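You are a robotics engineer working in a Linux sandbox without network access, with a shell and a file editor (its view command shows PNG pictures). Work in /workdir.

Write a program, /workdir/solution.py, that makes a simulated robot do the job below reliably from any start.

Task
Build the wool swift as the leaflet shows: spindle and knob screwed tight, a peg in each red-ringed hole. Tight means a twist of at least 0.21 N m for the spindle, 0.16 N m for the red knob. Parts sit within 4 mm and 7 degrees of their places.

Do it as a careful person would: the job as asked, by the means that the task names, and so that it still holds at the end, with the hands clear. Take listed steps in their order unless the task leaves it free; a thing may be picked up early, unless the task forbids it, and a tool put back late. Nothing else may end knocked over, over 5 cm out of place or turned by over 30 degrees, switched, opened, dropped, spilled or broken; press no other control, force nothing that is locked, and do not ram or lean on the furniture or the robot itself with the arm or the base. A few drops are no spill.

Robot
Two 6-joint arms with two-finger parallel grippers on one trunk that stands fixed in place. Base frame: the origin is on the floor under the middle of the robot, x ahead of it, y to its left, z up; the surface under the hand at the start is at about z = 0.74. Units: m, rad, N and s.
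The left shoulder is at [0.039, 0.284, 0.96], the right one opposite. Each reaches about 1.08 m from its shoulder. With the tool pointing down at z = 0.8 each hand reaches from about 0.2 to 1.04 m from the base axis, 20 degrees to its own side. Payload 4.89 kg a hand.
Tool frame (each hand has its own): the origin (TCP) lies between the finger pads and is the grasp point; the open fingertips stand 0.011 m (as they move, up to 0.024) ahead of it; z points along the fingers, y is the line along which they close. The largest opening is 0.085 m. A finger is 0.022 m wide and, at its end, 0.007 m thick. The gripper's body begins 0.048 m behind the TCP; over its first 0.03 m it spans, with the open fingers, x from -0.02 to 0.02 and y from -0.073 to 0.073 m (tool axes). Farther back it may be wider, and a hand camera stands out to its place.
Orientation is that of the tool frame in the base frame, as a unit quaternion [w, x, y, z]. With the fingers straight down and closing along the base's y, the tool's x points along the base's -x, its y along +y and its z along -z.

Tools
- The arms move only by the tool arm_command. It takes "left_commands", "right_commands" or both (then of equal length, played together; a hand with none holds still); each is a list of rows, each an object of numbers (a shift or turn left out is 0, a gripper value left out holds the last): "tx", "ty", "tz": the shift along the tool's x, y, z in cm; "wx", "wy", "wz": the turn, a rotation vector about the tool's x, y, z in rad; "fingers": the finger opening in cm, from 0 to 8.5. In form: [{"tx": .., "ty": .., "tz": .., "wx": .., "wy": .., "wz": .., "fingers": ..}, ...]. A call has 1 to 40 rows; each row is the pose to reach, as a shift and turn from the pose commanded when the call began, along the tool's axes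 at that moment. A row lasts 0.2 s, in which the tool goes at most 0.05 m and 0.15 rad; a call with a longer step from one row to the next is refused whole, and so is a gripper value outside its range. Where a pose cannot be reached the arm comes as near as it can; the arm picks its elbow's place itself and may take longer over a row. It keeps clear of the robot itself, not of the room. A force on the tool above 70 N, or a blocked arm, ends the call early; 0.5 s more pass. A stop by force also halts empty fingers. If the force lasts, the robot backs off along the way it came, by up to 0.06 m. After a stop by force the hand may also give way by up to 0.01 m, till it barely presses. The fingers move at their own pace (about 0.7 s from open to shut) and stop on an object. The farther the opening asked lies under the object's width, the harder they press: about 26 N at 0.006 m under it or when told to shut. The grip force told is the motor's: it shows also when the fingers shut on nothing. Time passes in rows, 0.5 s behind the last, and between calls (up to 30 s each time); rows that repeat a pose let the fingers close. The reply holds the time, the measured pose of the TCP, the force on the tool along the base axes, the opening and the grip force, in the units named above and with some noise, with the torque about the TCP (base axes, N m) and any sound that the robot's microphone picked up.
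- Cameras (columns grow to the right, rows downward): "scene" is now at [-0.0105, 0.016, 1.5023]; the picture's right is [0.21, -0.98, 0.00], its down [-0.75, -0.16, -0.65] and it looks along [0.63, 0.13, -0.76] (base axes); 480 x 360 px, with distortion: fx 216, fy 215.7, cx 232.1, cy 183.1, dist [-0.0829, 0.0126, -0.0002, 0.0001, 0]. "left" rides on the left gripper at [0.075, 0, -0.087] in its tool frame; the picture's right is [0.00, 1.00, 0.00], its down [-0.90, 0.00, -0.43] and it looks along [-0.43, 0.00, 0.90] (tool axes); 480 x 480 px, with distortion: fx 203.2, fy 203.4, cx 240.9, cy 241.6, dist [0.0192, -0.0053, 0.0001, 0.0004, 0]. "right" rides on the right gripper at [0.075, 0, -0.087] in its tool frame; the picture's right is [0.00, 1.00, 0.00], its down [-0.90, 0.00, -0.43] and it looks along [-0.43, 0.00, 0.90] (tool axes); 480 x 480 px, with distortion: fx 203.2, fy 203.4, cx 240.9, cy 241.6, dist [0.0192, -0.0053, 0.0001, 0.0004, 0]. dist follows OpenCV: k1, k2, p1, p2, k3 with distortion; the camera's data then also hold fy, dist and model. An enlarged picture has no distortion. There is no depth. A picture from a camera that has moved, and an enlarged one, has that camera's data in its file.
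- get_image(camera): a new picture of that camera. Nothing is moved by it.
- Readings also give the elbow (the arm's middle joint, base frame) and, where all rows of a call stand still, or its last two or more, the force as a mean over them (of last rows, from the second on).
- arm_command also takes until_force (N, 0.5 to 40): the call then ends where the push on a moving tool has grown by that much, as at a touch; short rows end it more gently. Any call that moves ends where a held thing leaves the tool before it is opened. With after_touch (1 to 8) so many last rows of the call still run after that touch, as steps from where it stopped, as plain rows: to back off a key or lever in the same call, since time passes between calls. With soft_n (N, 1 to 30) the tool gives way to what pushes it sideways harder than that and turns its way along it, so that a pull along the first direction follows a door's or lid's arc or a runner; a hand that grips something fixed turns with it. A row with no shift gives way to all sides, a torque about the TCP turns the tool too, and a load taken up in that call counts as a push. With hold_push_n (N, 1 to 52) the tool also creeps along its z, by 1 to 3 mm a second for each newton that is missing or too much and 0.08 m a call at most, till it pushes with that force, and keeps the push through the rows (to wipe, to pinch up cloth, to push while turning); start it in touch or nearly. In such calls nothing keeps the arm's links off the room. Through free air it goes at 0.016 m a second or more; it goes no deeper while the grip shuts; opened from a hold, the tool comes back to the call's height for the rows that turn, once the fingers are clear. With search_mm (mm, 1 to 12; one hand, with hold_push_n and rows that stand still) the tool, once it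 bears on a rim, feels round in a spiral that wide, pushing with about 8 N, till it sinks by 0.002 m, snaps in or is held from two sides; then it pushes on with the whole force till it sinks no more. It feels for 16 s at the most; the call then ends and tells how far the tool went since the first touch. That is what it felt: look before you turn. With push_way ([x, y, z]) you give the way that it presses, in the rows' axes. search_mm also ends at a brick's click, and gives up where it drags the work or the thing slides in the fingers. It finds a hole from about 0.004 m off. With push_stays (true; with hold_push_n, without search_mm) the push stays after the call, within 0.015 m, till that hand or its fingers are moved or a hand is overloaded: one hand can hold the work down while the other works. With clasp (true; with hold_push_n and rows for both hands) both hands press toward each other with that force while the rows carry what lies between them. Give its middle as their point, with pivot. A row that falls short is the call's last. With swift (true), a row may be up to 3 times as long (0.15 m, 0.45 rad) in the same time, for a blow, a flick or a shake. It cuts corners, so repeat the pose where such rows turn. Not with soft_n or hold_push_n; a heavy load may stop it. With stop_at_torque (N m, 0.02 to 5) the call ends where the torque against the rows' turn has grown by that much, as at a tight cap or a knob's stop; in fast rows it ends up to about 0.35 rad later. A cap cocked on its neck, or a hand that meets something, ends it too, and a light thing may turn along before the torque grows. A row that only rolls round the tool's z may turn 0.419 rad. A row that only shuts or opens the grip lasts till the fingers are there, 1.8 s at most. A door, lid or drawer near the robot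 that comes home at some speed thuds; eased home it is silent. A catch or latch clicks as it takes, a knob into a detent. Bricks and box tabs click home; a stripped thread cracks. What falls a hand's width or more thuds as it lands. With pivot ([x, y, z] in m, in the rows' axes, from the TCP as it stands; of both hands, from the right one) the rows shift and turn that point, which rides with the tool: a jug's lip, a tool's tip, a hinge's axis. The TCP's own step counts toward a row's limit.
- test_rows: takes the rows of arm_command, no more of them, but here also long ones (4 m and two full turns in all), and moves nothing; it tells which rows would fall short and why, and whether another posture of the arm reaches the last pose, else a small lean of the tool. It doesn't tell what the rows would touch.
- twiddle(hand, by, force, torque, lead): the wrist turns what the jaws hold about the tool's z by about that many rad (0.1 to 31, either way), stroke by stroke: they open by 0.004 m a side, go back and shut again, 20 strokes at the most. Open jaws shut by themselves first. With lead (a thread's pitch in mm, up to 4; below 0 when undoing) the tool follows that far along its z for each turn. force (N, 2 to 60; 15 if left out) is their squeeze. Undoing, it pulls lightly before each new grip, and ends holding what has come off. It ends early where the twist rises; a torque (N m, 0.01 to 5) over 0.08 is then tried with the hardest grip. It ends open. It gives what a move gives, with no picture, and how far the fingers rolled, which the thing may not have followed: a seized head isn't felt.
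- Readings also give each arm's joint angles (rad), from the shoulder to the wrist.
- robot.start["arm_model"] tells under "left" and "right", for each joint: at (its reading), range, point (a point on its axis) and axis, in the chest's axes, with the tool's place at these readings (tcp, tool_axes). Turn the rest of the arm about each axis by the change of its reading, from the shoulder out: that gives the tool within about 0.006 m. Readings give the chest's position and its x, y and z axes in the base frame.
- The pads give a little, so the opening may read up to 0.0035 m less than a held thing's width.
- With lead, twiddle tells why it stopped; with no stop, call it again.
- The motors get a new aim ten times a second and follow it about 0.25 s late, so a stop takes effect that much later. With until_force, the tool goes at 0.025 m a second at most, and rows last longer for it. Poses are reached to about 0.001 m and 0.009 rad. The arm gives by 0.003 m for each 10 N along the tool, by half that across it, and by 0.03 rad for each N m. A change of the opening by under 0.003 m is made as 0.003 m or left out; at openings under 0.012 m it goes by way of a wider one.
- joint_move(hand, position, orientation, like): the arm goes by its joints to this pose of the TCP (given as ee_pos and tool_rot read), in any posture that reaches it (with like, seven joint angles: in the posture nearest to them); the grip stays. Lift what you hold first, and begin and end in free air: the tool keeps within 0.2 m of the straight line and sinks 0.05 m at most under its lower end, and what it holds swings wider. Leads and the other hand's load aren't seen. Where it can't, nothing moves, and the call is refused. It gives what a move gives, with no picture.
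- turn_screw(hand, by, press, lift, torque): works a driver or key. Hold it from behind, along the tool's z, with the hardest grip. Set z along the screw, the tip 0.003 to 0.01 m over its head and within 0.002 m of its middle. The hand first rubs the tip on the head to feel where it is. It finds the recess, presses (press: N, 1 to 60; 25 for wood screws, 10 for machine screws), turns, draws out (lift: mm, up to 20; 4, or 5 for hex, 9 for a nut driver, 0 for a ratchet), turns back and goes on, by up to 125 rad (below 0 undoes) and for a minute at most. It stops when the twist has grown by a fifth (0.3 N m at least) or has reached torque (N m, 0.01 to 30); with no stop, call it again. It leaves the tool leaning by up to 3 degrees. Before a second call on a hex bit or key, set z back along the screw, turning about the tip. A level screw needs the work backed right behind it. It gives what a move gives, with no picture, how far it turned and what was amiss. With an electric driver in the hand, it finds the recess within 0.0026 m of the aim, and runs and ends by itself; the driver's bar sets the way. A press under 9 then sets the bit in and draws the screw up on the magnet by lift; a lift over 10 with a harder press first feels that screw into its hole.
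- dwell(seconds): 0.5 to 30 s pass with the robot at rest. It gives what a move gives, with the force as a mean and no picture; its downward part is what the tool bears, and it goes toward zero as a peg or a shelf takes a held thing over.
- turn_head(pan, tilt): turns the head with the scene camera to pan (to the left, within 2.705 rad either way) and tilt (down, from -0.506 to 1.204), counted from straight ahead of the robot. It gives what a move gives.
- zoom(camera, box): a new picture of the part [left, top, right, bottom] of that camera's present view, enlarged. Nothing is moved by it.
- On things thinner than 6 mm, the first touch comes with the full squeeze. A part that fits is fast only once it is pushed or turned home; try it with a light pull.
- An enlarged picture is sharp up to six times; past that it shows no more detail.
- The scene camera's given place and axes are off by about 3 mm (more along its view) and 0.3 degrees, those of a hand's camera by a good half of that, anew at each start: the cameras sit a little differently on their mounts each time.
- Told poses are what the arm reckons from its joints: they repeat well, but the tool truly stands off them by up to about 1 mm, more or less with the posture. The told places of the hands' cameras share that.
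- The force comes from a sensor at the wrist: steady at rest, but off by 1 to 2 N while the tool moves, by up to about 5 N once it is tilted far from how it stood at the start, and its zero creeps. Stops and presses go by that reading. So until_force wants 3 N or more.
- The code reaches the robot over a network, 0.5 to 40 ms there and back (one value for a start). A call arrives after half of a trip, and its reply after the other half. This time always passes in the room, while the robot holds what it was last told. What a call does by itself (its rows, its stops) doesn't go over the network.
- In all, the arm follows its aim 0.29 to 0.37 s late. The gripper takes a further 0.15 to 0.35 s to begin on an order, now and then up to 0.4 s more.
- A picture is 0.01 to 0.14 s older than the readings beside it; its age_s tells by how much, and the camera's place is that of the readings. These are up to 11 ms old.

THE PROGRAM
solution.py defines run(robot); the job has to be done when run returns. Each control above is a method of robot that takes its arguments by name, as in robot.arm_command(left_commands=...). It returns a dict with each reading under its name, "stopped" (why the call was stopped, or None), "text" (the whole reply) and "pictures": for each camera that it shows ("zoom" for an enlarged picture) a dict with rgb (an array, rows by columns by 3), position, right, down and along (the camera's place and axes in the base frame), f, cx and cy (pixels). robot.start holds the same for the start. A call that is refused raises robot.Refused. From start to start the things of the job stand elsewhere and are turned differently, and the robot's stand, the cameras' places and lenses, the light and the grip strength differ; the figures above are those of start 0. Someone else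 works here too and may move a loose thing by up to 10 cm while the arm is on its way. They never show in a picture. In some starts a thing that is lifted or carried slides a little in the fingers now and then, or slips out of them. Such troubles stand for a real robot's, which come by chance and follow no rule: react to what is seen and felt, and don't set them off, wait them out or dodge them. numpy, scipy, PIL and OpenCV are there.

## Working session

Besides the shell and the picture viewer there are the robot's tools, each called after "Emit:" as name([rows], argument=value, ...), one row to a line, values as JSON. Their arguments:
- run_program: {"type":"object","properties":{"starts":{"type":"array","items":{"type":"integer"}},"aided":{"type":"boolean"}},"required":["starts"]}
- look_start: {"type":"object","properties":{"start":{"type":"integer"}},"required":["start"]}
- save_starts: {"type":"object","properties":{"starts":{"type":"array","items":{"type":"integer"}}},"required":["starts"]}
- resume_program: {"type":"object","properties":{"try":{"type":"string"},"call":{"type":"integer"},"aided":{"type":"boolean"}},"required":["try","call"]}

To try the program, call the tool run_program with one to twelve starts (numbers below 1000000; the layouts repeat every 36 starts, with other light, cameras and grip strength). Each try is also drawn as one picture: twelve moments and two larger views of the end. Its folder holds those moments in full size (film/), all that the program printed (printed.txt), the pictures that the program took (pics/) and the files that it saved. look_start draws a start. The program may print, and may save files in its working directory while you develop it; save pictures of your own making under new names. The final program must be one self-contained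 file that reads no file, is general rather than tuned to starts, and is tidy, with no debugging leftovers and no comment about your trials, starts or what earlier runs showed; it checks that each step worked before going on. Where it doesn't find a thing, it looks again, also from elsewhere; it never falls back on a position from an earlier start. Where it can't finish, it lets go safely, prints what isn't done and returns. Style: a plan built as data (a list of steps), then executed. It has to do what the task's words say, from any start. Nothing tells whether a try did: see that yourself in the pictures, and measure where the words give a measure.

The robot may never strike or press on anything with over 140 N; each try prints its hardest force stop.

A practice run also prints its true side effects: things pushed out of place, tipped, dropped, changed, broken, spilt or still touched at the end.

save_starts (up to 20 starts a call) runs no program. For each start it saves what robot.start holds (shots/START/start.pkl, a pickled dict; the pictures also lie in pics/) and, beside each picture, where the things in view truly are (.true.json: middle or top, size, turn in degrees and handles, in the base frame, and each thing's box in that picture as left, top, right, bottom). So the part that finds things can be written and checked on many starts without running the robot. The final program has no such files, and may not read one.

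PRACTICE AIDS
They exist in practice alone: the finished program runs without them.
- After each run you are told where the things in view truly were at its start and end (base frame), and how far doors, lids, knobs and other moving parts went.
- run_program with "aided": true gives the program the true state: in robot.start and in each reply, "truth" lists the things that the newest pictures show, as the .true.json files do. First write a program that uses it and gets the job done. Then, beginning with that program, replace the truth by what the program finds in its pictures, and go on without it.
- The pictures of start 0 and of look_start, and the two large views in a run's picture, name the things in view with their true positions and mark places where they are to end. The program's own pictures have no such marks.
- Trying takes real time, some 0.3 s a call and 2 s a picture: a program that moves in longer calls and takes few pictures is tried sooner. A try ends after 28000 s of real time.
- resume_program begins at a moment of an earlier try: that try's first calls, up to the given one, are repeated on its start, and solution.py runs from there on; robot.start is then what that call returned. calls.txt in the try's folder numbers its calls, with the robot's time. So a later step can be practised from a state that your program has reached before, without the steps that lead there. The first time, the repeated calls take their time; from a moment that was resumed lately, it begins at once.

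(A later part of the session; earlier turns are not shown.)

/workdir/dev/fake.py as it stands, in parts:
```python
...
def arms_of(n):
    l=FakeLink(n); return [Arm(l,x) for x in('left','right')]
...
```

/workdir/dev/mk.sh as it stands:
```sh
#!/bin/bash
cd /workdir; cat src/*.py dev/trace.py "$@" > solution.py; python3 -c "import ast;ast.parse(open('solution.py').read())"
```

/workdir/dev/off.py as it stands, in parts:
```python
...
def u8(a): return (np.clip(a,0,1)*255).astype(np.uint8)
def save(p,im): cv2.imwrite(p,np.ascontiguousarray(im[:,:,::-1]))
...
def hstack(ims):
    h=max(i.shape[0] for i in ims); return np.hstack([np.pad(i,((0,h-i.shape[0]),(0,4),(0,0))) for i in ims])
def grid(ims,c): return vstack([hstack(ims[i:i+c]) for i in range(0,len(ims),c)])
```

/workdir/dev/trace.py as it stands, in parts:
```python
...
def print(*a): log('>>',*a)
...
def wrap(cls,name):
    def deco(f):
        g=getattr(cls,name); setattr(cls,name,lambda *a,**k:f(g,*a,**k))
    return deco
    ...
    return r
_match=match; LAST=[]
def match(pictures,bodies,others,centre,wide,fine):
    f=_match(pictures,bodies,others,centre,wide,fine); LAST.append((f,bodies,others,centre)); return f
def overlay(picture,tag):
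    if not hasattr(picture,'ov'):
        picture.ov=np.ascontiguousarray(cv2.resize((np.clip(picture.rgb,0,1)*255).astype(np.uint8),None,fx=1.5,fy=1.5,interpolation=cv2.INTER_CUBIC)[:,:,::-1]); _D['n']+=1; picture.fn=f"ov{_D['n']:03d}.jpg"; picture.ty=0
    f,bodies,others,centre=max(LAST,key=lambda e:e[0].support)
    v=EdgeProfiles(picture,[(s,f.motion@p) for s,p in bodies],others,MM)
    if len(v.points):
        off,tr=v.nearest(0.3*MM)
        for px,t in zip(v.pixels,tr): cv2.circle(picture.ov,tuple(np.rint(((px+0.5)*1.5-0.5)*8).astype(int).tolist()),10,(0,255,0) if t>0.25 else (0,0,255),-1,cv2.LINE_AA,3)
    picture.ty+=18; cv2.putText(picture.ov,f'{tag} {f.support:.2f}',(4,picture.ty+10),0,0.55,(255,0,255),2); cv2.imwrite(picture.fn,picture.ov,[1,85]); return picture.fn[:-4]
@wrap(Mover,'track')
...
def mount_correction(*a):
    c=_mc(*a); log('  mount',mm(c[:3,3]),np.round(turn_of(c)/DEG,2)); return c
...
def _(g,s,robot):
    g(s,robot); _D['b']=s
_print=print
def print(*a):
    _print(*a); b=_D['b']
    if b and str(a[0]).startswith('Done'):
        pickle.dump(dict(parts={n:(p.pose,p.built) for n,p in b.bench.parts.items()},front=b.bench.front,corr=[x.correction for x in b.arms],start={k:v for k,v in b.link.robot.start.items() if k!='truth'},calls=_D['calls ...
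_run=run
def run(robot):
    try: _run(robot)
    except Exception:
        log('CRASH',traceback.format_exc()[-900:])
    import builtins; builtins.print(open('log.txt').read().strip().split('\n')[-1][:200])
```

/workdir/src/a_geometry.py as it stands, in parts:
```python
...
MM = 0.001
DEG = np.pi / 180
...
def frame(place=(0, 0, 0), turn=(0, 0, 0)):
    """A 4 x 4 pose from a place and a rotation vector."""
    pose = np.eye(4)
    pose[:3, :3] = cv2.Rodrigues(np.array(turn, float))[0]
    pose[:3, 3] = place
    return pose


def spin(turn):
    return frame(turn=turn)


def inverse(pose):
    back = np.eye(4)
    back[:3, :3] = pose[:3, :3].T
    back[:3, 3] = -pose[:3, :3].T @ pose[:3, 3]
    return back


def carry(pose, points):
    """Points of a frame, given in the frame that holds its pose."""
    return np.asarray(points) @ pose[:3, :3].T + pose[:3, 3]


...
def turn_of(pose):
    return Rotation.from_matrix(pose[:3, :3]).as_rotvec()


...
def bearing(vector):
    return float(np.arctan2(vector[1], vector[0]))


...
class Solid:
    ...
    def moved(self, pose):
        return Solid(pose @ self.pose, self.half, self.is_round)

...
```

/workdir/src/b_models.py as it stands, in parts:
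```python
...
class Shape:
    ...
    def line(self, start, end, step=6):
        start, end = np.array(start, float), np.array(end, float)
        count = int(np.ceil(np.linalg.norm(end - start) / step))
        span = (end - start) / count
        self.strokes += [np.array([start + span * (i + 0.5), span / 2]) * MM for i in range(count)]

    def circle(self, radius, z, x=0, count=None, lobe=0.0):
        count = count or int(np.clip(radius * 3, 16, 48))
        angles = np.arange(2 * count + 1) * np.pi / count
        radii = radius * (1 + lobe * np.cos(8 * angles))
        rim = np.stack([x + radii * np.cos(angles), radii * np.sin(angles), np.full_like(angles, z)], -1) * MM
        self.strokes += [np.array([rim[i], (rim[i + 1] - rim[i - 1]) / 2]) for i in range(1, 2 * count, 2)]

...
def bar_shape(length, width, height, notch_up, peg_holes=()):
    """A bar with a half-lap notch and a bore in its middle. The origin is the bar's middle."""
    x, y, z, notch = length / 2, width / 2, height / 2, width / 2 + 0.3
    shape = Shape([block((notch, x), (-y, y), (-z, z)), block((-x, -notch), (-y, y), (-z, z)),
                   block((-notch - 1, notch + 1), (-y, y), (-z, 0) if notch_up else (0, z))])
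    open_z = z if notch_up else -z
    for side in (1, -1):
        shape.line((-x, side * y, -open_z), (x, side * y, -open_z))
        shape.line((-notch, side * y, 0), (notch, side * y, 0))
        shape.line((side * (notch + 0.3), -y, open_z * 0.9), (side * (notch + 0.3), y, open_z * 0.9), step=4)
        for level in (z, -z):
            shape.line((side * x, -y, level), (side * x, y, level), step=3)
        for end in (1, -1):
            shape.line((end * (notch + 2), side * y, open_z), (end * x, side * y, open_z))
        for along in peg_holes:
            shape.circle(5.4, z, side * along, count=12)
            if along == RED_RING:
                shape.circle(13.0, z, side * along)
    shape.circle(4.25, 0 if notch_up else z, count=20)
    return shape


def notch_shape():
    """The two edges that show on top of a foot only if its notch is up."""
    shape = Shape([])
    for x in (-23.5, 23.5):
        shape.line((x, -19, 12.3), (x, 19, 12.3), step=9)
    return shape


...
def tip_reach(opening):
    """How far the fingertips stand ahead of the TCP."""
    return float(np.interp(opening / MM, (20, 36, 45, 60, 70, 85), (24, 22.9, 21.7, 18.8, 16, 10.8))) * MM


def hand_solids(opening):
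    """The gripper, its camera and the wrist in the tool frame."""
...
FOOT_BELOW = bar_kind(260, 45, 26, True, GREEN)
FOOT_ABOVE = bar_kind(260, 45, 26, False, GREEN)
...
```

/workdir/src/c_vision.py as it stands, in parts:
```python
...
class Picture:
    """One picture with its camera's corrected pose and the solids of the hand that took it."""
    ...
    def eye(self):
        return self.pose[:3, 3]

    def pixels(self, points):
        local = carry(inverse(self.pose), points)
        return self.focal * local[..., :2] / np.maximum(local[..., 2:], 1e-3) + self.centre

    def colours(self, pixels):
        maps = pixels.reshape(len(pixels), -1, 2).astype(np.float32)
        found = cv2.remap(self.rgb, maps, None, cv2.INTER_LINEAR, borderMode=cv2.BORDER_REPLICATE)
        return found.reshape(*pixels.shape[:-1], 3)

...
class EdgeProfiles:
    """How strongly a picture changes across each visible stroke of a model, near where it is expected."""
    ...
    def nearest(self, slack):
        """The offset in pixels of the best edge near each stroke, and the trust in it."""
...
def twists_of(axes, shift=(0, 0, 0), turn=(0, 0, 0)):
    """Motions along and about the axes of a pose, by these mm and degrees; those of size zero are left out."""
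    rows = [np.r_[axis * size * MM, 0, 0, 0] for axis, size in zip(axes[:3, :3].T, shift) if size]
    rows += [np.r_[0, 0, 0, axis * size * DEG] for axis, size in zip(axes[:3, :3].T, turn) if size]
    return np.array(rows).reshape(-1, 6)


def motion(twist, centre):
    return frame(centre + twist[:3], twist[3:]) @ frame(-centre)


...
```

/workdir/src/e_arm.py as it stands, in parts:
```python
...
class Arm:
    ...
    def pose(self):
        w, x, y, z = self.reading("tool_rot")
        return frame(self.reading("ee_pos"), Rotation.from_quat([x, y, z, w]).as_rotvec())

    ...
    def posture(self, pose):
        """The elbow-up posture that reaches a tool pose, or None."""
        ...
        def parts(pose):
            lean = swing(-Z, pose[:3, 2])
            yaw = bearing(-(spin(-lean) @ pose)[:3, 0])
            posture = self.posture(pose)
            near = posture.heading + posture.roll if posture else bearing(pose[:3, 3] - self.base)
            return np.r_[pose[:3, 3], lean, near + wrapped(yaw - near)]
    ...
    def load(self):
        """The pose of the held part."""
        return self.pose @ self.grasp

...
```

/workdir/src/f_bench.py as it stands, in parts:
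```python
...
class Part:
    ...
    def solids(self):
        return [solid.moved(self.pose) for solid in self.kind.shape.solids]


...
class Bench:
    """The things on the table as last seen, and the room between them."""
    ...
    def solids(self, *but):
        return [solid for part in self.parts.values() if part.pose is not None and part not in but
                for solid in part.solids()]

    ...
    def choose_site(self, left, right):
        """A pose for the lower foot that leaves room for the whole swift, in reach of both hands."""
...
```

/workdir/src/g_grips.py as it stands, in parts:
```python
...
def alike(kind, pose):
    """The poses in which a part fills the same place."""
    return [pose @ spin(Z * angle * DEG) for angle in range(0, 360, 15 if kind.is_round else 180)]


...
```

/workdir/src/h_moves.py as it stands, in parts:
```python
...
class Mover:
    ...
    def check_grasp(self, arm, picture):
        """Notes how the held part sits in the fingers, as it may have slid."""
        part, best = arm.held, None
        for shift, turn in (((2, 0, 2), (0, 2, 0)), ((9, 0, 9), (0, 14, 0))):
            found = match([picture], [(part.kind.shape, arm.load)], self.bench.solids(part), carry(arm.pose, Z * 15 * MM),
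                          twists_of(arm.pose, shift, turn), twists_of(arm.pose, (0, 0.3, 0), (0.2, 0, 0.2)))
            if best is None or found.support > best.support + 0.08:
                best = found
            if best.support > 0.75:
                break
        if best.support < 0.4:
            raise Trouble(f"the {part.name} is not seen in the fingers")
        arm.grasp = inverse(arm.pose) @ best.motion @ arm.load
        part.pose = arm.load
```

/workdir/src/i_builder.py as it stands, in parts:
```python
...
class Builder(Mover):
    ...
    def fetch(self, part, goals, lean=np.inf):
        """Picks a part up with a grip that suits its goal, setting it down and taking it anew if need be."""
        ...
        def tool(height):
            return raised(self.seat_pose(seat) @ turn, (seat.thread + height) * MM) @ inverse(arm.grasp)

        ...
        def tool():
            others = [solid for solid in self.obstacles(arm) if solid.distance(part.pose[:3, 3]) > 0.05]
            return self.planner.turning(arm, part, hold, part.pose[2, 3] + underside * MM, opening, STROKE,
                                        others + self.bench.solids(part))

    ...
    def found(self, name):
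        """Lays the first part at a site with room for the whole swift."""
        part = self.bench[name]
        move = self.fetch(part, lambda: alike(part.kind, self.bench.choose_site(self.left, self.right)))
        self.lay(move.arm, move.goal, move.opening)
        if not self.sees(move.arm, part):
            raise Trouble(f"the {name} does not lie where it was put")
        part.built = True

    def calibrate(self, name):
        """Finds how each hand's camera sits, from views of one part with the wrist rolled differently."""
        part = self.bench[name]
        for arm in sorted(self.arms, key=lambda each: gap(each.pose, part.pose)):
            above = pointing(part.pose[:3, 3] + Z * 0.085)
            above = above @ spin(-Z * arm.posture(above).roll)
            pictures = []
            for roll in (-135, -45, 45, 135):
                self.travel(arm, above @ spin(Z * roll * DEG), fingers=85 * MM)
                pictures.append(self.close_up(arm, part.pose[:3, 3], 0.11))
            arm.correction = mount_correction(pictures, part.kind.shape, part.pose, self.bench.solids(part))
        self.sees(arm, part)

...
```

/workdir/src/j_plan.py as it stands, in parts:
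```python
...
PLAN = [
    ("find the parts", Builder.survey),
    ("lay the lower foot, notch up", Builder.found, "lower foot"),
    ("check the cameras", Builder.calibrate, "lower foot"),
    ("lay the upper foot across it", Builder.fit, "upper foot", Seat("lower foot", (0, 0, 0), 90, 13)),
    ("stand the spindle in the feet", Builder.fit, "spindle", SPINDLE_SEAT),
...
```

View /workdir/start0/pics/000_scene.png

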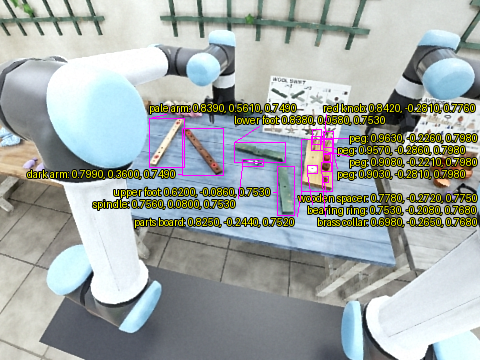

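```bash
cd /workdir && cat dev/off.py dev/fake.py dev/m11.py dev/mont.py
```

```text
import glob,pickle,json,sys,time
import numpy as np
np.set_printoptions(precision=4,suppress=True,linewidth=200)
def source():
    return ''.join(open(f).read() for f in sorted(glob.glob('/workdir/src/*.py')))
G={'__name__':'__main__'}
exec(compile(source(),'solution','exec'),G)
globals().update({k:v for k,v in G.items() if not k.startswith('__')})
def truth(s):
    T={}
    for f in glob.glob(f'/workdir/shots/{s}/pics/*.true.json'):
        for t in json.load(open(f))['things']: T[(t['name'],tuple(t['centre']))]=t
    return list(T.values())
def survey(s):
    out=pickle.load(open(f'/workdir/runs/007_start{s}/survey.pkl','rb'))
    return [Picture(d,np.eye(4),[x.moved(p) for x in hand_solids(w)]) for side,d,p,w in out]
STARTS=[1,2,3,4,5,6,8,10,12,14,16,17]
def u8(a): return (np.clip(a,0,1)*255).astype(np.uint8)
def save(p,im): cv2.imwrite(p,np.ascontiguousarray(im[:,:,::-1]))
def vstack(ims):
    w=max(i.shape[1] for i in ims); return np.vstack([np.pad(i,((0,4),(0,w-i.shape[1]),(0,0))) for i in ims])
def hstack(ims):
    h=max(i.shape[0] for i in ims); return np.hstack([np.pad(i,((0,h-i.shape[0]),(0,4),(0,0))) for i in ims])
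def grid(ims,c): return vstack([hstack(ims[i:i+c]) for i in range(0,len(ims),c)])
from off import *
class FakeLink:
    def __init__(s,n): s.state=pickle.load(open(f'/workdir/shots/{n}/start.pkl','rb'))
def arms_of(n):
    l=FakeLink(n); return [Arm(l,x) for x in('left','right')]
NAMES={'parts board':'parts board','lower foot':'lower foot','upper foot':'upper foot','dark arm':'dark arm','pale arm':'pale arm','spindle':'spindle','spacer':'wooden spacer','bearing ring':'bearing ring','collar':'brass collar','knob':'red knob'}
def desc(m):
    t=m.tool; 
    return f"{m.arm.side[0]} w{m.width*1000:.0f}/{m.opening*1000:.0f} lean{angle_between(t[:3,2],-Z)/DEG:.0f}"+('' if m.is_last else f' VIA {np.round(m.goal[:2,3],2)}')
from fake import *
for s in map(int,sys.argv[1:]):
    poses,front,site=pickle.load(open(f'/tmp/b{s}.pkl','rb'))
    b=Bench(); b.front=front
    for n,p in poses.items(): b[n].pose=p
    arms=arms_of(s); P=Planner(b,arms); o=[]
    seats=[('lower foot',(0,0,0),0),('upper foot',(0,0,0),90),('spindle',(0,0,27.5),0),('spacer',(0,0,38),0),('bearing ring',(0,0,53.5),0),('dark arm',(0,0,67),45),('pale arm',(0,0,67),135),('collar',(0,0,80.5),0),('knob',(0,0,97.5),0)]+[(f'peg {i+1}',(150*np.cos(a),150*np.sin(a),76),0) for i,a in enumerate(np.array([45,225,135,315])*DEG)]
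    t0=time.time(); slow=0
    for n,pl,yaw in seats:
        part=b[n]; goal=site@frame(np.array(pl)*MM,Z*yaw*DEG); d=[]
        for k in range(3):
            t1=time.time()
            try: m=P.plan(part,alike(part.kind,goal))
            except Trouble as e: d.append('FAIL'); part.pose=goal; break
            slow=max(slow,time.time()-t1)
            d.append(desc(m)); part.pose=m.goal
            if m.is_last: break
        if n=='spindle': part.pose=raised(part.pose,-0.0075)
        o.append(n[:3]+' '+' > '.join(d))
    print(s,' | '.join(o),f'{time.time()-t0:.0f}s max {slow:.0f}')
import sys
from PIL import Image, ImageDraw
def mont(files,out,cols=3,scale=1.0,label=True):
    ims=[Image.open(f).convert('RGB') for f in files]
    w=int(max(i.width for i in ims)*scale);h=int(max(i.height for i in ims)*scale)
    rows=(len(ims)+cols-1)//cols
    M=Image.new('RGB',(w*cols,h*rows))
    for k,(i,f) in enumerate(zip(ims,files)):
        i=i.resize((int(i.width*scale),int(i.height*scale)),Image.LANCZOS)
        if label:
            d=ImageDraw.Draw(i); t='/'.join(f.split('/')[-3:]); d.rectangle([0,0,6*len(t),11],fill=(0,0,0)); d.text((1,0),t,fill=(255,255,0))
        M.paste(i,((k%cols)*w,(k//cols)*h))
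    M.save(out)
if __name__=='__main__':
    mont(sys.argv[4:],sys.argv[1],int(sys.argv[2]),float(sys.argv[3]))
```

View /workdir/runs/019_start1/ov003.jpg

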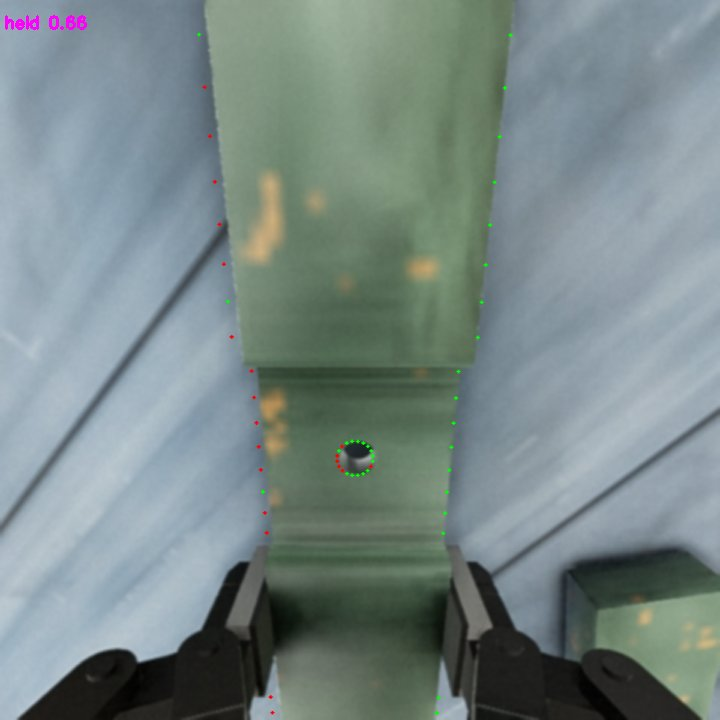

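```bash
cd /workdir && python3 - <<'E'
import re
p='src/i_builder.py'; s=open(p).read()
s=s.replace("above = above @ spin(-Z * arm.posture(above).roll)","above = above @ spin(Z * arm.posture(above).roll)")
s=s.replace("""        move = self.fetch(part, lambda: alike(part.kind, self.bench.choose_site(self.left, self.right)))
""","""        site = self.bench.choose_site(self.left, self.right)
        move = self.fetch(part, lambda: alike(part.kind, site))
""")
open(p,'w').write(s)
p='src/b_models.py'; s=open(p).read()
s=s.replace("shape.line((side * (notch + 0.3), -y, open_z * 0.9), (side * (notch + 0.3), y, open_z * 0.9), step=4)","shape.line((side * (notch + 1.5), -y, open_z), (side * (notch + 1.5), y, open_z), step=4)")
open(p,'w').write(s)
E
dev/mk.sh
```

```text
(no output)
```

Emit:
run_program(starts=[1], aided=true)

```text
start 1: the program ran to its end; ended at 155 s after 57 calls; force stops 0; side effects: swift cross is still touched; picture: runs/020_start1/film.png
truly, at the start (base frame, m): lower foot middle [0.813, 0.265, 0.753], turned -166.0 degrees; upper foot middle [0.719, 0.091, 0.753], turned -34.0 degrees; wooden spacer middle [0.669, -0.144, 0.775], turned -90.0 degrees; bearing ring middle [0.638, -0.082, 0.768], turned -90.0 degrees; dark arm middle [0.878, 0.43, 0.749], turned 9.0 degrees; pale arm middle [0.822, 0.638, 0.749], turned 5.0 degrees; brass collar middle [0.589, -0.145, 0.768], turned -90.0 degrees; peg middle [0.848, -0.081, 0.798], turned -90.0 degrees; peg middle [0.849, -0.141, 0.798], turned -90.0 degrees; peg middle [0.793, -0.081, 0.798], turned -90.0 degrees; peg middle [0.794, -0.141, 0.798], turned -90.0 degrees; spindle middle [0.842, -0.254, 0.753], turned -178.0 degrees; red knob middle [0.734, -0.146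, 0.776], turned -90.0 degrees; parts board middle [0.713, -0.112, 0.752], turned -90.0 degrees
truly, at the end (base frame, m): lower foot middle [0.499, 0.132, 0.753], turned 135.0 degrees; upper foot middle [0.5, 0.13, 0.78], turned 44.0 degrees; wooden spacer middle [0.669, -0.144, 0.775], turned -90.0 degrees; bearing ring middle [0.638, -0.082, 0.768], turned -90.0 degrees; dark arm middle [0.878, 0.43, 0.749], turned 9.0 degrees; pale arm middle [0.822, 0.638, 0.749], turned 5.0 degrees; brass collar middle [0.589, -0.145, 0.768], turned -90.0 degrees; peg middle [0.848, -0.081, 0.798], turned -90.0 degrees; peg middle [0.849, -0.141, 0.798], turned -90.0 degrees; peg middle [0.793, -0.081, 0.798], turned -90.0 degrees; peg middle [0.794, -0.141, 0.798], turned -90.0 degrees; spindle middle [0.842, -0.254, 0.753], turned -178.0 degrees; red knob middle [0.734, -0.146, 0.776], turned -90.0 degrees; parts board middle [0.713, -0.112, 0.752], turned -90.0 degrees; sieve plate middle [0.66, -0.83, 0.752], turned -90.0 degrees
<run_path>.Trouble: the upper foot is not seen in the fingers
```

```bash
cd /workdir && cat runs/020_start1/log.txt; cd runs/020_start1; python3 ../../dev/mont.py /tmp/a.png 3 0.55 $(ls ov*.jpg | tail -6)
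```

```text
[14 25s] >> Done: find the parts.
[14 25s]   plan lower foot l w45/61 lean0 yaw14 [0.816 0.265 0.753] 
[17 53s]   track ov001 lower foot OK 0.58/114 (0.2 -0.1 -0.8) (0.1) err(3.5 -0.0 0.0) yaw0.5 
[17 53s]   plan lower foot l w45/61 lean0 yaw14 [0.817 0.265 0.753] 
[19 58s]   feel l 4 free (0.0 -0.3 0.8) F [0.1, -0.3, -0.1]
[20 58s]   track ov002 lower foot OK 0.60/96 (-1.1 -0.2 -0.8) (0.1) err(2.5 -0.2 0.0) yaw0.6 
[21 60s]   shut l (45.2) 24.5
[24 67s]   grasp ov003 lower foot 0.47/79 0.44/79 (0.4 0.2 -2.4) (-0.0 1.1 -0.1) err(1.6 -1.8 2.2) yaw0.8
[25 70s]   feel l 4 hit (-0.3 0.6 9.7) F [0.4, -0.5, -1.0]
[28 74s]   track ov004 lower foot OK 0.89/110 (1.5 -0.0 -0.9) (-0.2) err(2.1 -1.4 0.0) yaw-0.2 
[28 74s] >> Done: lay the lower foot, notch up.
[36 95s]   mount (-0.9 -0.3 -2.8) [0.07 0.06 0.04]
[46 126s]   mount (-1.3 2.4 -3.8) [-0.04 -0.07 -0.  ]
[47 126s]   track ov005 lower foot NO 0.47/153 (-1.7 0.6 -0.3) (0.0) err(2.1 -1.4 0.0) yaw-0.2 colour 0.93
[47 126s] >> Done: check the cameras.
[47 126s]   plan upper foot l w45/61 lean0 yaw-34 [0.717 0.091 0.753] 
[50 141s]   track ov006 upper foot OK 0.99/92 (3.1 -0.7 0.2) (-0.1) err(1.5 -0.4 0.0) yaw0.2 
[50 141s]   plan upper foot l w45/61 lean0 yaw-34 [0.72  0.091 0.753] 
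[52 146s]   feel l 4 free (-0.4 0.6 0.0) F [-0.3, -0.3, 0.7]
[53 146s]   track ov007 upper foot OK 1.00/72 (-0.3 0.1 0.2) (-0.0) err(1.2 -0.3 0.0) yaw0.1 
[54 148s]   shut l (44.7) 24.8
[57 155s]   grasp ov008 upper foot 0.26/59 0.28/63 (0.0 0.0 0.0) (0.0 0.0 0.0) err(1.1 1.0 0.2) yaw0.4
[57 155s] CRASH bot)
         ~~~~^^^^^^^
  File "solution.py", line 1675, in run
    skill(builder, *arguments)
    ~~~~~^^^^^^^^^^^^^^^^^^^^^
  File "solution.py", line 1625, in fit
    self.insert(arm, seat, turn)
    ~~~~~~~~~~~^^^^^^^^^^^^^^^^^
  File "solution.py", line 1514, in insert
    self.find_seat(arm, seat)
    ~~~~~~~~~~~~~~^^^^^^^^^^^
  File "solution.py", line 1498, in find_seat
    self.check_grasp(arm, picture)
    ~~~~~~~~~~~~~~~~^^^^^^^^^^^^^^
  File "solution.py", line 1698, in <lambda>
    g=getattr(cls,name); setattr(cls,name,lambda *a,**k:f(g,*a,**k))
                                                        ~^^^^^^^^^^
  File "solution.py", line 1727, in _
    try: g(s,arm,picture)
         ~^^^^^^^^^^^^^^^
  File "solution.py", line 1381, in check_grasp
    raise Trouble(f"the {part.name} is not seen in the fingers")
<run_path>.Trouble: the upper foot is not seen in the fingers
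```

View /tmp/a.png

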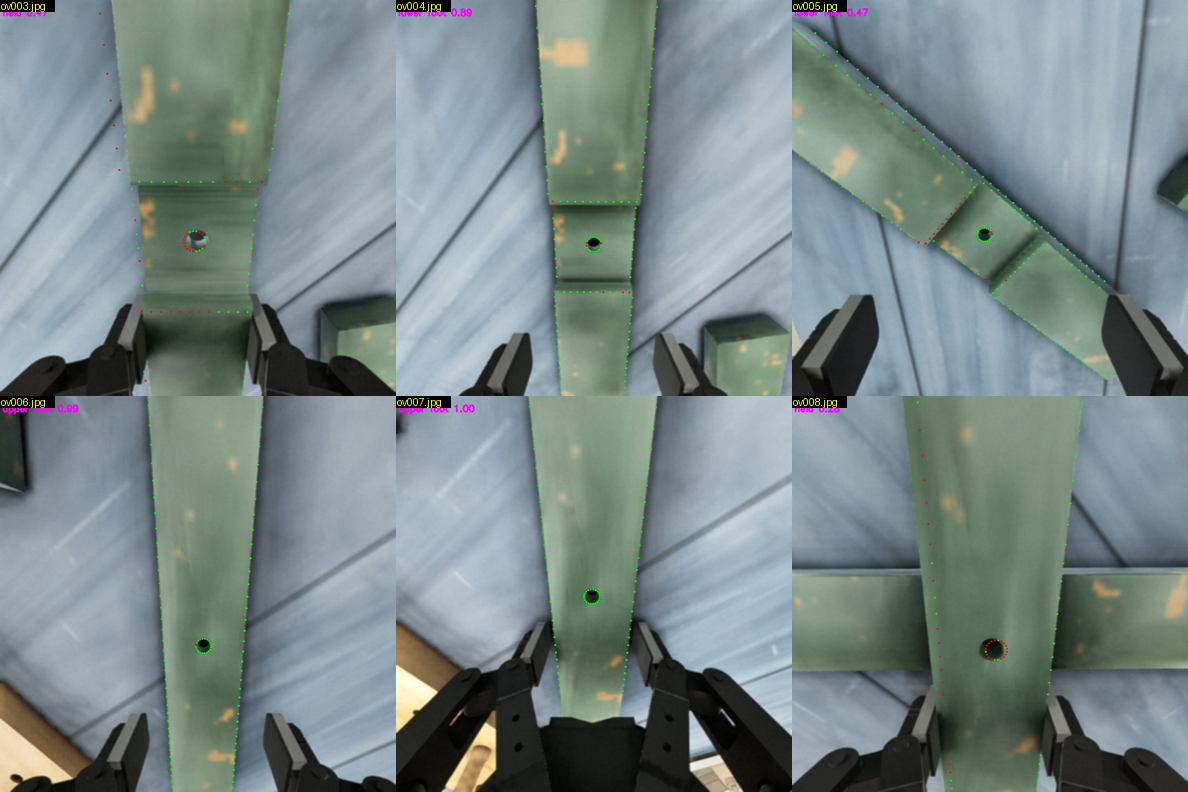

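```bash
cd /workdir && ls runs/020_start1/pics | tail -12; cat runs/020_start1/pics/057_zoom.json; cat >> dev/off.py <<'E'
from PIL import Image
def data_of(run,n):
    f=glob.glob(f'/workdir/runs/{run}*/pics/{n:03d}_zoom.json')[0]
    d=json.load(open(f)); d['rgb']=np.array(Image.open(f[:-5]+'.png').convert('RGB')); return d
def draw(picture,bodies,others=(),k=1.5,base=None):
    im=np.ascontiguousarray(cv2.resize(u8(picture.rgb),None,fx=k,fy=k,interpolation=cv2.INTER_CUBIC)) if base is None else base
    v=EdgeProfiles(picture,bodies,others,MM); off,tr=v.nearest(0.3*MM)
    for px,t in zip(v.pixels,tr): cv2.circle(im,tuple(np.rint(((px+0.5)*k-0.5)*8).astype(int).tolist()),10,(0,255,0) if t>0.25 else (255,0,0),-1,cv2.LINE_AA,3)
    return im
def mm(v): return '('+' '.join(f'{x*1000:.1f}' for x in np.atleast_1d(v))+')'
def dg(v): return '('+' '.join(f'{x/DEG:.2f}' for x in np.atleast_1d(v))+')'
E
```

```text
057_zoom.json
057_zoom.png
060_zoom.json
060_zoom.png
061_zoom.json
061_zoom.png
066_zoom.json
066_zoom.png
069_zoom.json
069_zoom.png
074_zoom.json
074_zoom.png
{"position": [0.4271, 0.1357, 0.9238], "right": [0.0779, 0.9969, 0.0052], "down": [0.8994, -0.0726, 0.431], "along": [0.4301, -0.0289, -0.9023], "f": 409.7, "cx": 237.6, "cy": 313.7, "age_s": 0.041}
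```

```bash
cd /workdir && ls runs/020_start1/pics | grep json | tr '\n' ' '; cat > dev/m12.py <<'E'
from fake import *
st=pickle.load(open('/workdir/runs/020_start1/state47.pkl','rb'))
arms=arms_of(1); a=arms[0]
print(mm(a.mount[:3,3]))
d=data_of('020',74)
for corr in (st['corr'][0],np.eye(4)):
    P=Picture(d,corr,[]); tool=P.told@inverse(a.mount); P.hand=[s.moved(tool) for s in hand_solids(0.0447)]
    hold=FOOT_ABOVE.holds[0]
    # nominal grasp
    g=frame((0.0375,0,tip_reach(.045)-0.011),Y*np.pi)
    load=tool@g
    f=match([P],[(FOOT_ABOVE.shape,load)],[],load[:3,3],twists_of(tool,(4,4,4)),twists_of(tool,(0,0,0),(1,1,1)))
    print(f.support,mm((inverse(tool)@f.motion@load-g)[:3,3]),dg(turn_of(inverse(tool)@f.motion@tool)))
    if corr is st['corr'][0]: ims=[draw(P,[(FOOT_ABOVE.shape,load)]),draw(P,[(FOOT_ABOVE.shape,f.motion@load)])]
save('/tmp/a.png',hstack(ims))
E
cd dev && python3 m12.py
```

```text
000_left.json 000_right.json 000_scene.json 004_zoom.json 005_zoom.json 007_zoom.json 008_zoom.json 012_zoom.json 013_zoom.json 016_zoom.json 017_zoom.json 022_zoom.json 025_zoom.json 031_zoom.json 036_zoom.json 039_zoom.json 041_zoom.json 044_zoom.json 046_zoom.json 052_zoom.json 055_zoom.json 057_zoom.json 060_zoom.json 061_zoom.json 066_zoom.json 069_zoom.json 074_zoom.json (73.4 -0.8 -87.0)
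0.999999999982143 (-0.1 -1.0 -0.3) (0.12 0.11 0.13)
0.9999999999824563 (-1.7 -0.3 2.1) (0.11 0.09 0.10)
```

View /tmp/a.png

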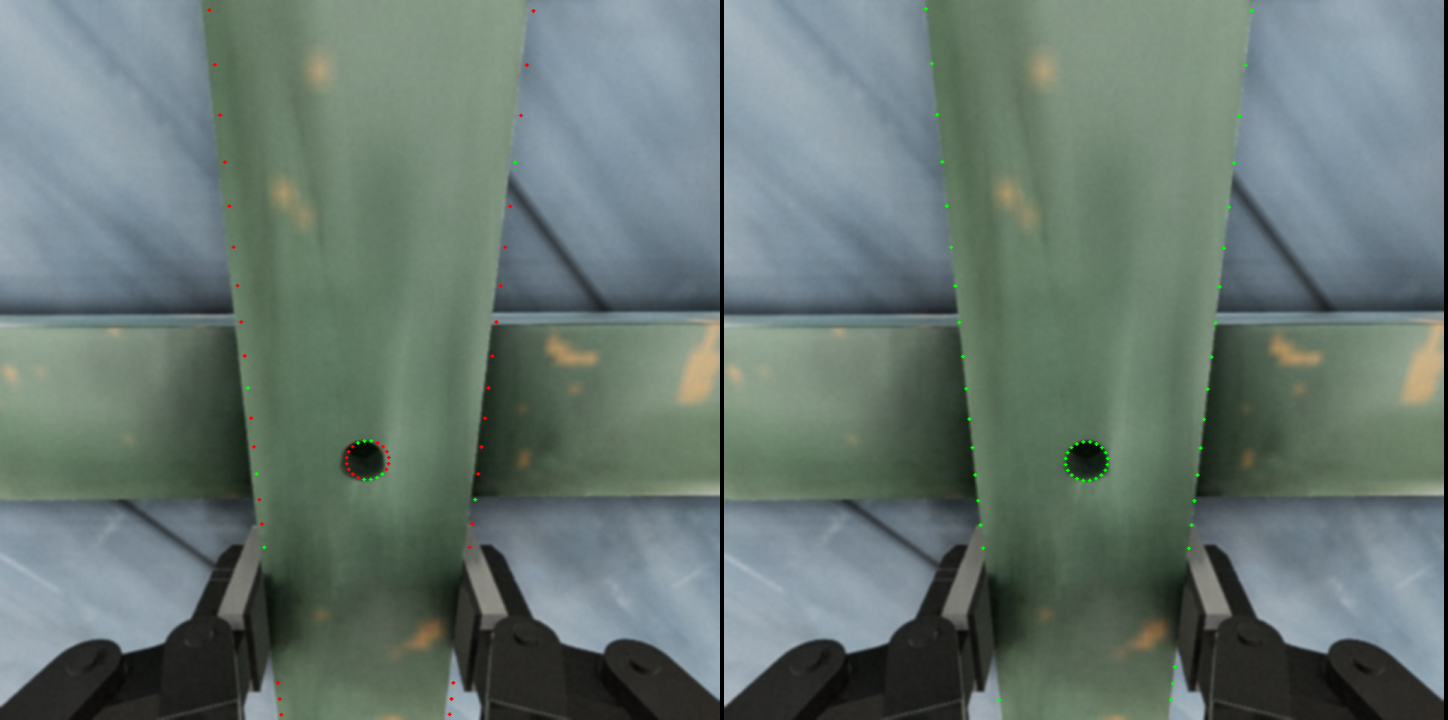

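```bash
cd /workdir && cat > dev/m13.py <<'E'
from fake import *
import matplotlib; matplotlib.use('Agg'); import matplotlib.pyplot as plt
st=pickle.load(open('/workdir/runs/020_start1/state47.pkl','rb'))
arms=arms_of(1); pose=st['parts']['lower foot'][0]
fig,ax=plt.subplots(2,5,figsize=(15,6))
for k,(a,ns) in enumerate(zip(arms,[(39,41,44,46,36),(52,55,57,60,61)])):
  print('mount',mm(a.mount[:3,3]),mm((a.mount@st['corr'][k])[:3,3]))
  for j,n in enumerate(ns):
    P=Picture(data_of('020',n),st['corr'][k],[]); tool=P.told@inverse(a.mount); P.hand=[s.moved(tool) for s in hand_solids(0.085)]
    f=match([P],[(FOOT_BELOW.shape,pose)],[],pose[:3,3],twists_of(np.eye(4),(6,6,0),(0,0,2)),twists_of(np.eye(4),(0,0,3)))
    p=f.motion@pose
    print(n,mm(tool[:3,3]),f'{f.support:.2f}',mm(p[:3,3]),dg(bearing(p[:3,0])),'eye',mm(carry(inverse(p),P.eye)))
    xs=np.arange(-32,32,0.1); pts=np.array([[(x,y,13) for y in np.linspace(-18,18,19)] for x in xs])*MM
    c=P.colours(P.pixels(carry(p,pts))).mean(1)
    ax[k,j].plot(xs,c[:,1]); ax[k,j].set_title(f"eye x {carry(inverse(p),P.eye)[0]*1000:.0f}"); [ax[k,j].axvline(v,c='r',lw=.5) for v in(-24.3,-22.8,22.8,24.3)]
plt.tight_layout(); plt.savefig('/tmp/a.png',dpi=80)
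E
cd dev && python3 m13.py
```

```text
Traceback (most recent call last):
  File "/workdir/dev/m13.py", line 2, in <module>
    import matplotlib; matplotlib.use('Agg'); import matplotlib.pyplot as plt
    ^^^^^^^^^^^^^^^^^
ModuleNotFoundError: No module named 'matplotlib'
```

```bash
cd /workdir && cat > dev/m13.py <<'E'
from fake import *
st=pickle.load(open('/workdir/runs/020_start1/state47.pkl','rb'))
arms=arms_of(1); pose=st['parts']['lower foot'][0]; ims=[]
for k,(a,ns) in enumerate(zip(arms,[(39,41,44,46,36),(52,55,57,60,61)])):
  print('mount',mm(a.mount[:3,3]),mm((a.mount@st['corr'][k])[:3,3]))
  for j,n in enumerate(ns):
    P=Picture(data_of('020',n),st['corr'][k],[]); tool=P.told@inverse(a.mount); P.hand=[s.moved(tool) for s in hand_solids(0.085)]
    f=match([P],[(FOOT_BELOW.shape,pose)],[],pose[:3,3],twists_of(np.eye(4),(6,6,0),(0,0,2)),twists_of(np.eye(4),(0,0,3)))
    p=f.motion@pose
    xs=np.arange(-32,32,0.1); pts=np.array([[(x,y,13) for y in np.linspace(-18,18,19)] for x in xs])*MM
    c=P.colours(P.pixels(carry(p,pts))).mean(1)[:,1]; g=np.gradient(c)*10
    pk=[f'{xs[i]:.1f}:{g[i]:.2f}' for i in range(3,len(xs)-3) if abs(g[i])==abs(g[i-3:i+4]).max() and abs(g[i])>0.025 and abs(xs[i])>17]
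    print(n,f'{f.support:.2f}',mm(p[:3,3]),dg(bearing(p[:3,0])),'eye',mm(carry(inverse(p),P.eye)),*pk)
    pts=np.array([[(x,y,13) for x in np.arange(-35,35,0.25)] for y in np.arange(30,-30,-0.25)])*MM
    im=u8(P.colours(P.pixels(carry(p,pts)))*1.3).copy()
    for v in (-24.3,-22.8,22.8,24.3): im[:20,int((v+35)*4)]=(255,0,0)
    ims.append(im)
save('/tmp/a.png',grid(ims,5))
E
cd dev && python3 m13.py
```

```text
mount (73.4 -0.8 -87.0) (74.9 -1.7 -89.4)
39 0.93 (500.1 131.1 753.3) (-45.15) eye (75.6 -22.0 174.1) -23.0:-0.08 -17.9:-0.03 -17.3:-0.04 21.1:-0.03 22.5:-0.03 23.9:0.24
41 0.93 (500.5 131.2 751.9) (-45.14) eye (-21.0 -71.4 175.6) -24.3:-0.03 -22.8:-0.18 -19.7:0.03 -18.8:0.03 -18.2:0.03 17.2:-0.05 17.8:-0.05 20.5:0.10 22.0:0.06 24.2:0.05
44 0.92 (500.2 131.2 753.9) (-45.22) eye (-70.2 24.8 173.2) -23.9:-0.22 -19.9:0.05 -19.5:0.05 19.6:0.03 20.1:0.03 22.8:0.06
46 0.92 (499.8 130.9 751.7) (-45.16) eye (25.0 75.5 176.0) -24.0:-0.08 -22.0:-0.07 -20.4:-0.07 -18.2:0.05 17.2:-0.03 18.0:-0.04 18.6:-0.04 19.9:-0.03 22.9:0.23 24.4:0.04
36 0.86 (500.3 130.5 752.9) (-45.20) eye (-38.4 -0.9 150.0) -25.2:-0.04 -23.9:-0.24 -22.1:0.04 -19.7:0.06 -17.1:0.04 17.5:0.14 21.1:0.03 23.2:0.06
mount (73.8 0.0 -86.1) (73.3 -1.3 -90.5)
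52 0.94 (499.6 131.2 753.0) (-45.19) eye (57.5 52.3 176.1) -23.9:-0.07 -22.2:-0.05 -19.3:-0.04 17.8:-0.03 19.3:-0.04 22.8:0.26 24.3:0.04
55 0.91 (498.8 132.6 752.2) (-45.15) eye (52.9 -54.9 176.5) -23.2:-0.08 -20.9:-0.06 -19.3:0.09 -18.1:-0.13 20.3:-0.05 23.9:0.27 25.5:0.03
57 0.92 (499.9 131.1 752.5) (-45.18) eye (-53.6 -48.4 175.8) -25.5:-0.03 -23.9:-0.16 -19.7:0.04 17.4:0.08 21.2:0.05 22.9:0.08
60 0.86 (499.5 131.0 752.1) (-45.17) eye (-47.5 57.8 175.8) -25.2:-0.04 -23.5:-0.26 -21.2:0.03 -19.4:0.03 -17.9:0.04 18.2:0.07 23.8:0.08
61 0.92 (499.6 130.8 751.9) (-45.18) eye (-47.7 57.8 175.9) -25.4:-0.03 -23.7:-0.24 -18.1:0.04 18.6:0.06 21.4:0.04 23.5:0.08
```

View /tmp/a.png

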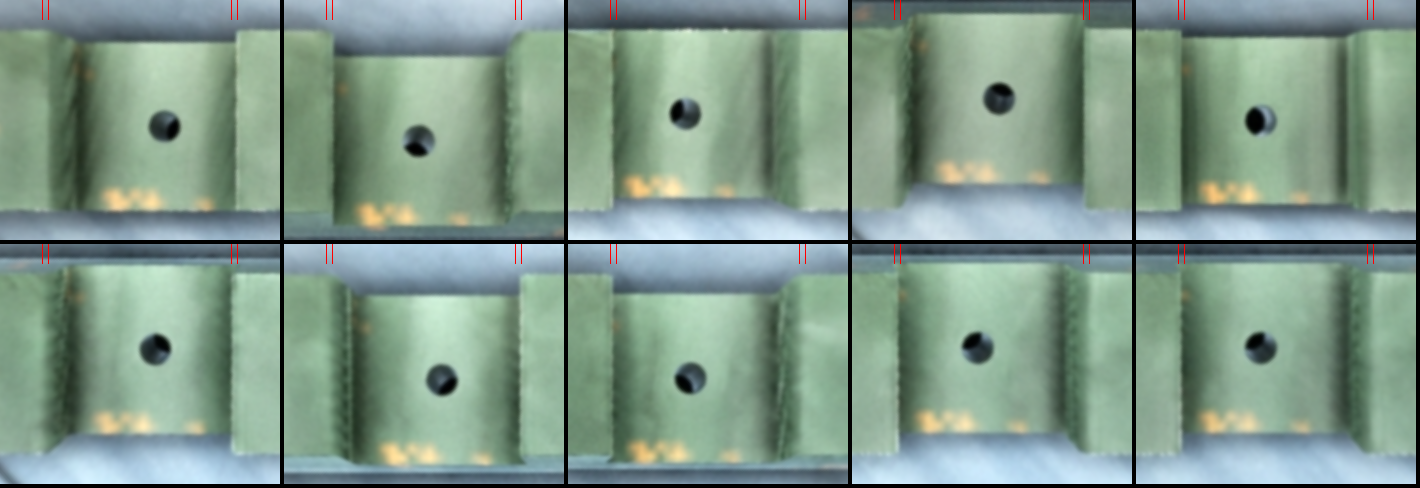

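```bash
cd /workdir && python3 - <<'E'
p='src/b_models.py'; s=open(p).read()
s=s.replace("width / 2 + 0.3\n","width / 2 + 0.9\n")
s=s.replace("shape.line((side * (notch + 1.5), -y, open_z), (side * (notch + 1.5), y, open_z), step=4)","shape.line((side * notch, -y, open_z), (side * notch, y, open_z), step=5)")
s=s.replace("shape.line((end * (notch + 2), side * y, open_z)","shape.line((end * notch, side * y, open_z)")
s=s.replace("for x in (-23.5, 23.5):\n        shape.line((x, -19, 12.3), (x, 19, 12.3), step=9)","for x in (-23.4, 23.4):\n        shape.line((x, -19, 13), (x, 19, 13), step=9)")
open(p,'w').write(s)
E
cat > dev/m13.py <<'E'
from fake import *
st=pickle.load(open('/workdir/runs/020_start1/state47.pkl','rb'))
arms=arms_of(1); pose=st['parts']['lower foot'][0]; ims=[]
def pic(n,a,corr,w=0.085):
    P=Picture(data_of('020',n),corr,[]); P.tool=P.told@inverse(a.mount); P.hand=[s.moved(P.tool) for s in hand_solids(w)]; return P
for k,(a,ns) in enumerate(zip(arms,[(39,41,44,46,36),(52,55,57,60,61)])):
  c=np.eye(4)
  for it in range(2):
    c=mount_correction([pic(n,a,c) for n in ns[:4]],FOOT_BELOW.shape,pose,[])
    print('mount',mm(a.mount[:3,3]),mm((a.mount@c)[:3,3]),dg(turn_of(c)))
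  for j,n in enumerate(ns):
    P=pic(n,a,c)
    f=match([P],[(FOOT_BELOW.shape,pose)],[],pose[:3,3],twists_of(np.eye(4),(6,6,0),(0,0,2)),twists_of(np.eye(4),(0,0,3)))
    p=f.motion@pose
    print(n,mm(P.tool[:3,3]),f'{f.support:.2f}',mm(p[:3,3]),dg(bearing(p[:3,0])),'eye',mm(carry(inverse(p),P.eye)),data_of('020',n)['age_s'])
  if k==0:
    P=pic(74,a,c,0.0447); tool=P.tool
    g=frame((0.0375,0,tip_reach(.045)-0.011),Y*np.pi)
    load=tool@g
    f=match([P],[(FOOT_ABOVE.shape,load)],[],load[:3,3],twists_of(tool,(4,4,4)),twists_of(tool,(0,0,0),(1,1,1)))
    print('held',f.support,mm((inverse(tool)@f.motion@load-g)[:3,3]),dg(turn_of(inverse(tool)@f.motion@tool)))
E
cd dev && python3 m13.py
```

```text
mount (73.4 -0.8 -87.0) (74.4 -1.4 -89.3) (0.17 0.01 0.02)
mount (73.4 -0.8 -87.0) (74.1 -1.4 -89.5) (0.28 0.01 0.02)
39 (502.9 128.0 837.9) 1.00 (500.4 130.7 753.5) (-45.14) eye (74.3 -21.9 174.0) 0.021
41 (500.8 130.0 837.7) 0.97 (500.9 130.9 751.8) (-45.15) eye (-21.4 -70.7 175.8) 0.036
44 (502.6 131.7 837.6) 1.00 (500.0 131.6 754.0) (-45.20) eye (-68.9 24.7 173.2) 0.041
46 (504.7 130.3 838.5) 0.98 (499.5 131.1 751.7) (-45.17) eye (25.3 74.8 176.1) 0.019
36 (528.1 103.3 815.4) 0.96 (500.2 130.8 753.5) (-45.20) eye (-37.3 -0.7 149.5) 0.038
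held 0.9999999999824563 (-0.5 -0.8 -0.3) (0.11 0.30 0.11)
mount (73.8 0.0 -86.1) (73.4 -1.3 -90.2) (-0.07 -0.06 -0.01)
mount (73.8 0.0 -86.1) (73.5 -1.2 -90.2) (-0.08 -0.08 -0.02)
52 (503.9 131.0 838.4) 1.00 (499.5 131.5 753.2) (-45.17) eye (57.9 52.2 175.5) 0.048
55 (502.0 129.0 838.1) 0.95 (499.1 132.0 752.6) (-45.12) eye (52.4 -54.9 175.8) 0.039
57 (500.8 130.2 837.8) 1.00 (499.4 131.4 752.6) (-45.17) eye (-53.2 -48.3 175.4) 0.041
60 (502.1 131.3 838.0) 0.94 (499.5 131.3 752.7) (-45.14) eye (-47.3 57.7 174.9) 0.042
61 (502.1 131.2 837.9) 0.95 (499.5 131.3 752.6) (-45.16) eye (-47.3 57.7 175.0) 0.021
```

```bash
cd /workdir && python3 - <<'E'
p='src/h_moves.py'; s=open(p).read()
s=s.replace("""        for shift, turn in (((2, 0, 2), (0, 2, 0)), ((9, 0, 9), (0, 14, 0))):
            found = match([picture], [(part.kind.shape, arm.load)], self.bench.solids(part), carry(arm.pose, Z * 15 * MM),
                          twists_of(arm.pose, shift, turn), twists_of(arm.pose, (0, 0.3, 0), (0.2, 0, 0.2)))
""","""        for shift, turn in (((2, 2, 0), (0, 1.5, 0)), ((8, 2, 8), (0, 12, 0))):
            found = match([picture], [(part.kind.shape, arm.load)], self.bench.solids(part), carry(arm.pose, Z * 15 * MM),
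                          twists_of(arm.pose, shift, turn), twists_of(arm.pose, (0, 0, 0.3), (0.3, 0, 0.3)))
""")
open(p,'w').write(s)
p='dev/trace.py'; s=open(p).read()
s=s.replace("""pickle.dump(dict(parts={n:(p.pose,p.built) for n,p in b.bench.parts.items()},front=b.bench.front,corr=[x.correction for x in b.arms],start={k:v for k,v in b.link.robot.start.items() if k!='truth'},calls=_D['calls'],words=a[0]),open(f"state{_D['calls']}.pkl",'wb'))""",
"""pickle.dump(dict(parts={n:(p.pose,p.built) for n,p in b.bench.parts.items()},front=b.bench.front,corr=[x.correction for x in b.arms],start=_D['start'],calls=_D['calls'],words=a[0]),open(f"state{_D['calls']}.pkl",'wb'))""")
s=s.replace("""    g(s,robot); _D['b']=s
""","""    R=globals().get('RESUME')
    if R:
        now=dict(robot.start); first=R['start']
        class Old: start=first
        g(s,Old); s.link.robot=robot; s.link.state.update(now); _D['calls']=R['calls']; s.bench.front=R['front']; _D['start']=first
        for n,(p,built) in R['parts'].items(): s.bench[n].pose,s.bench[n].built=p,built
        for x,c in zip(s.arms,R['corr']): x.correction=c
        del PLAN[:[f'Done: {p[0]}.' for p in PLAN].index(R['words'])+1]
    else:
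        g(s,robot); st={k:v for k,v in robot.start.items() if k!='truth'}
        st['pictures']={k:{**{kk:vv for kk,vv in v.items() if kk!='truth'},'rgb':np.zeros_like(v['rgb'])} for k,v in st['pictures'].items() if k!='scene'}; _D['start']=st
    _D['b']=s
    if globals().get('UNTIL'): del PLAN[[UNTIL in p[0] for p in PLAN].index(True)+1:]
""")
s=s.replace("""_match=match;""","""@wrap(Arm,'zoom')
def _(g,s,box):
    p=g(s,box); _D['n']+=1; p.n=_D['n']
    pickle.dump(dict(n=len([f for f in _D.setdefault('z',[])]),told=p.told,pose=p.pose,focal=p.focal,centre=p.centre,rgb=cv2.imencode('.png',s.link.state['pictures']['zoom']['rgb'])[1],tool=s.pose,opening=s.opening,side=s.side,grasp=s.grasp,held=s.held and s.held.name,parts={n:(q.pose,q.built) for n,q in _D['b'].bench.parts.items()},truth=s.link.state.get('truth')),open(f'p{p.n:03d}.pkl','wb')); return p
_match=match;""")
s=s.replace("""_D['n']+=1; picture.fn=f"ov{_D['n']:03d}.jpg\"""","""picture.fn=f"ov{picture.n:03d}.jpg\"""")
s=s.replace("traceback.format_exc()[-900:]","'\\n'.join(l for l in traceback.format_exc().split('\\n') if 'lambda' not in l and '^^' not in l and 'File' not in l)[-700:]")
open(p,'w').write(s)
E
cat > dev/resume.sh <<'E'
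#!/bin/bash
# resume.sh RUN CALLS [extra files]
cd /workdir; f=$(ls runs/$1*/state$2.pkl); shift; shift
python3 - "$f" > /tmp/resume_state.py <<'P'
import sys,pickle,zlib,base64,numpy as np
st=pickle.load(open(sys.argv[1],'rb'))
st['start']['pictures']={k:{**v,'rgb':np.zeros_like(v['rgb'])} for k,v in st['start']['pictures'].items()}
print("import zlib,base64\nRESUME=pickle.loads(zlib.decompress(base64.b64decode(%r)))"%base64.b64encode(zlib.compress(pickle.dumps(st))))
P
dev/mk.sh /tmp/resume_state.py "$@"
E
chmod +x dev/resume.sh
cat >> dev/off.py <<'E'
def shot(run,n):
    d=pickle.load(open(glob.glob(f'/workdir/runs/{run}*/p{n:03d}.pkl')[0],'rb')); t=d['told']
    P=Picture(dict(position=t[:3,3],right=t[:3,0],down=t[:3,1],along=t[:3,2],f=d['focal'],cx=d['centre'][0],cy=d['centre'][1],rgb=cv2.imdecode(d['rgb'],1)),inverse(t)@d['pose'],[s.moved(d['tool']) for s in hand_solids(d['opening'])])
    P.d=d; P.bench=Bench()
    for k,(p,b) in d['parts'].items(): P.bench[k].pose,P.bench[k].built=p,b
    return P
E
dev/resume.sh 020 47
```

```text
(no output)
```

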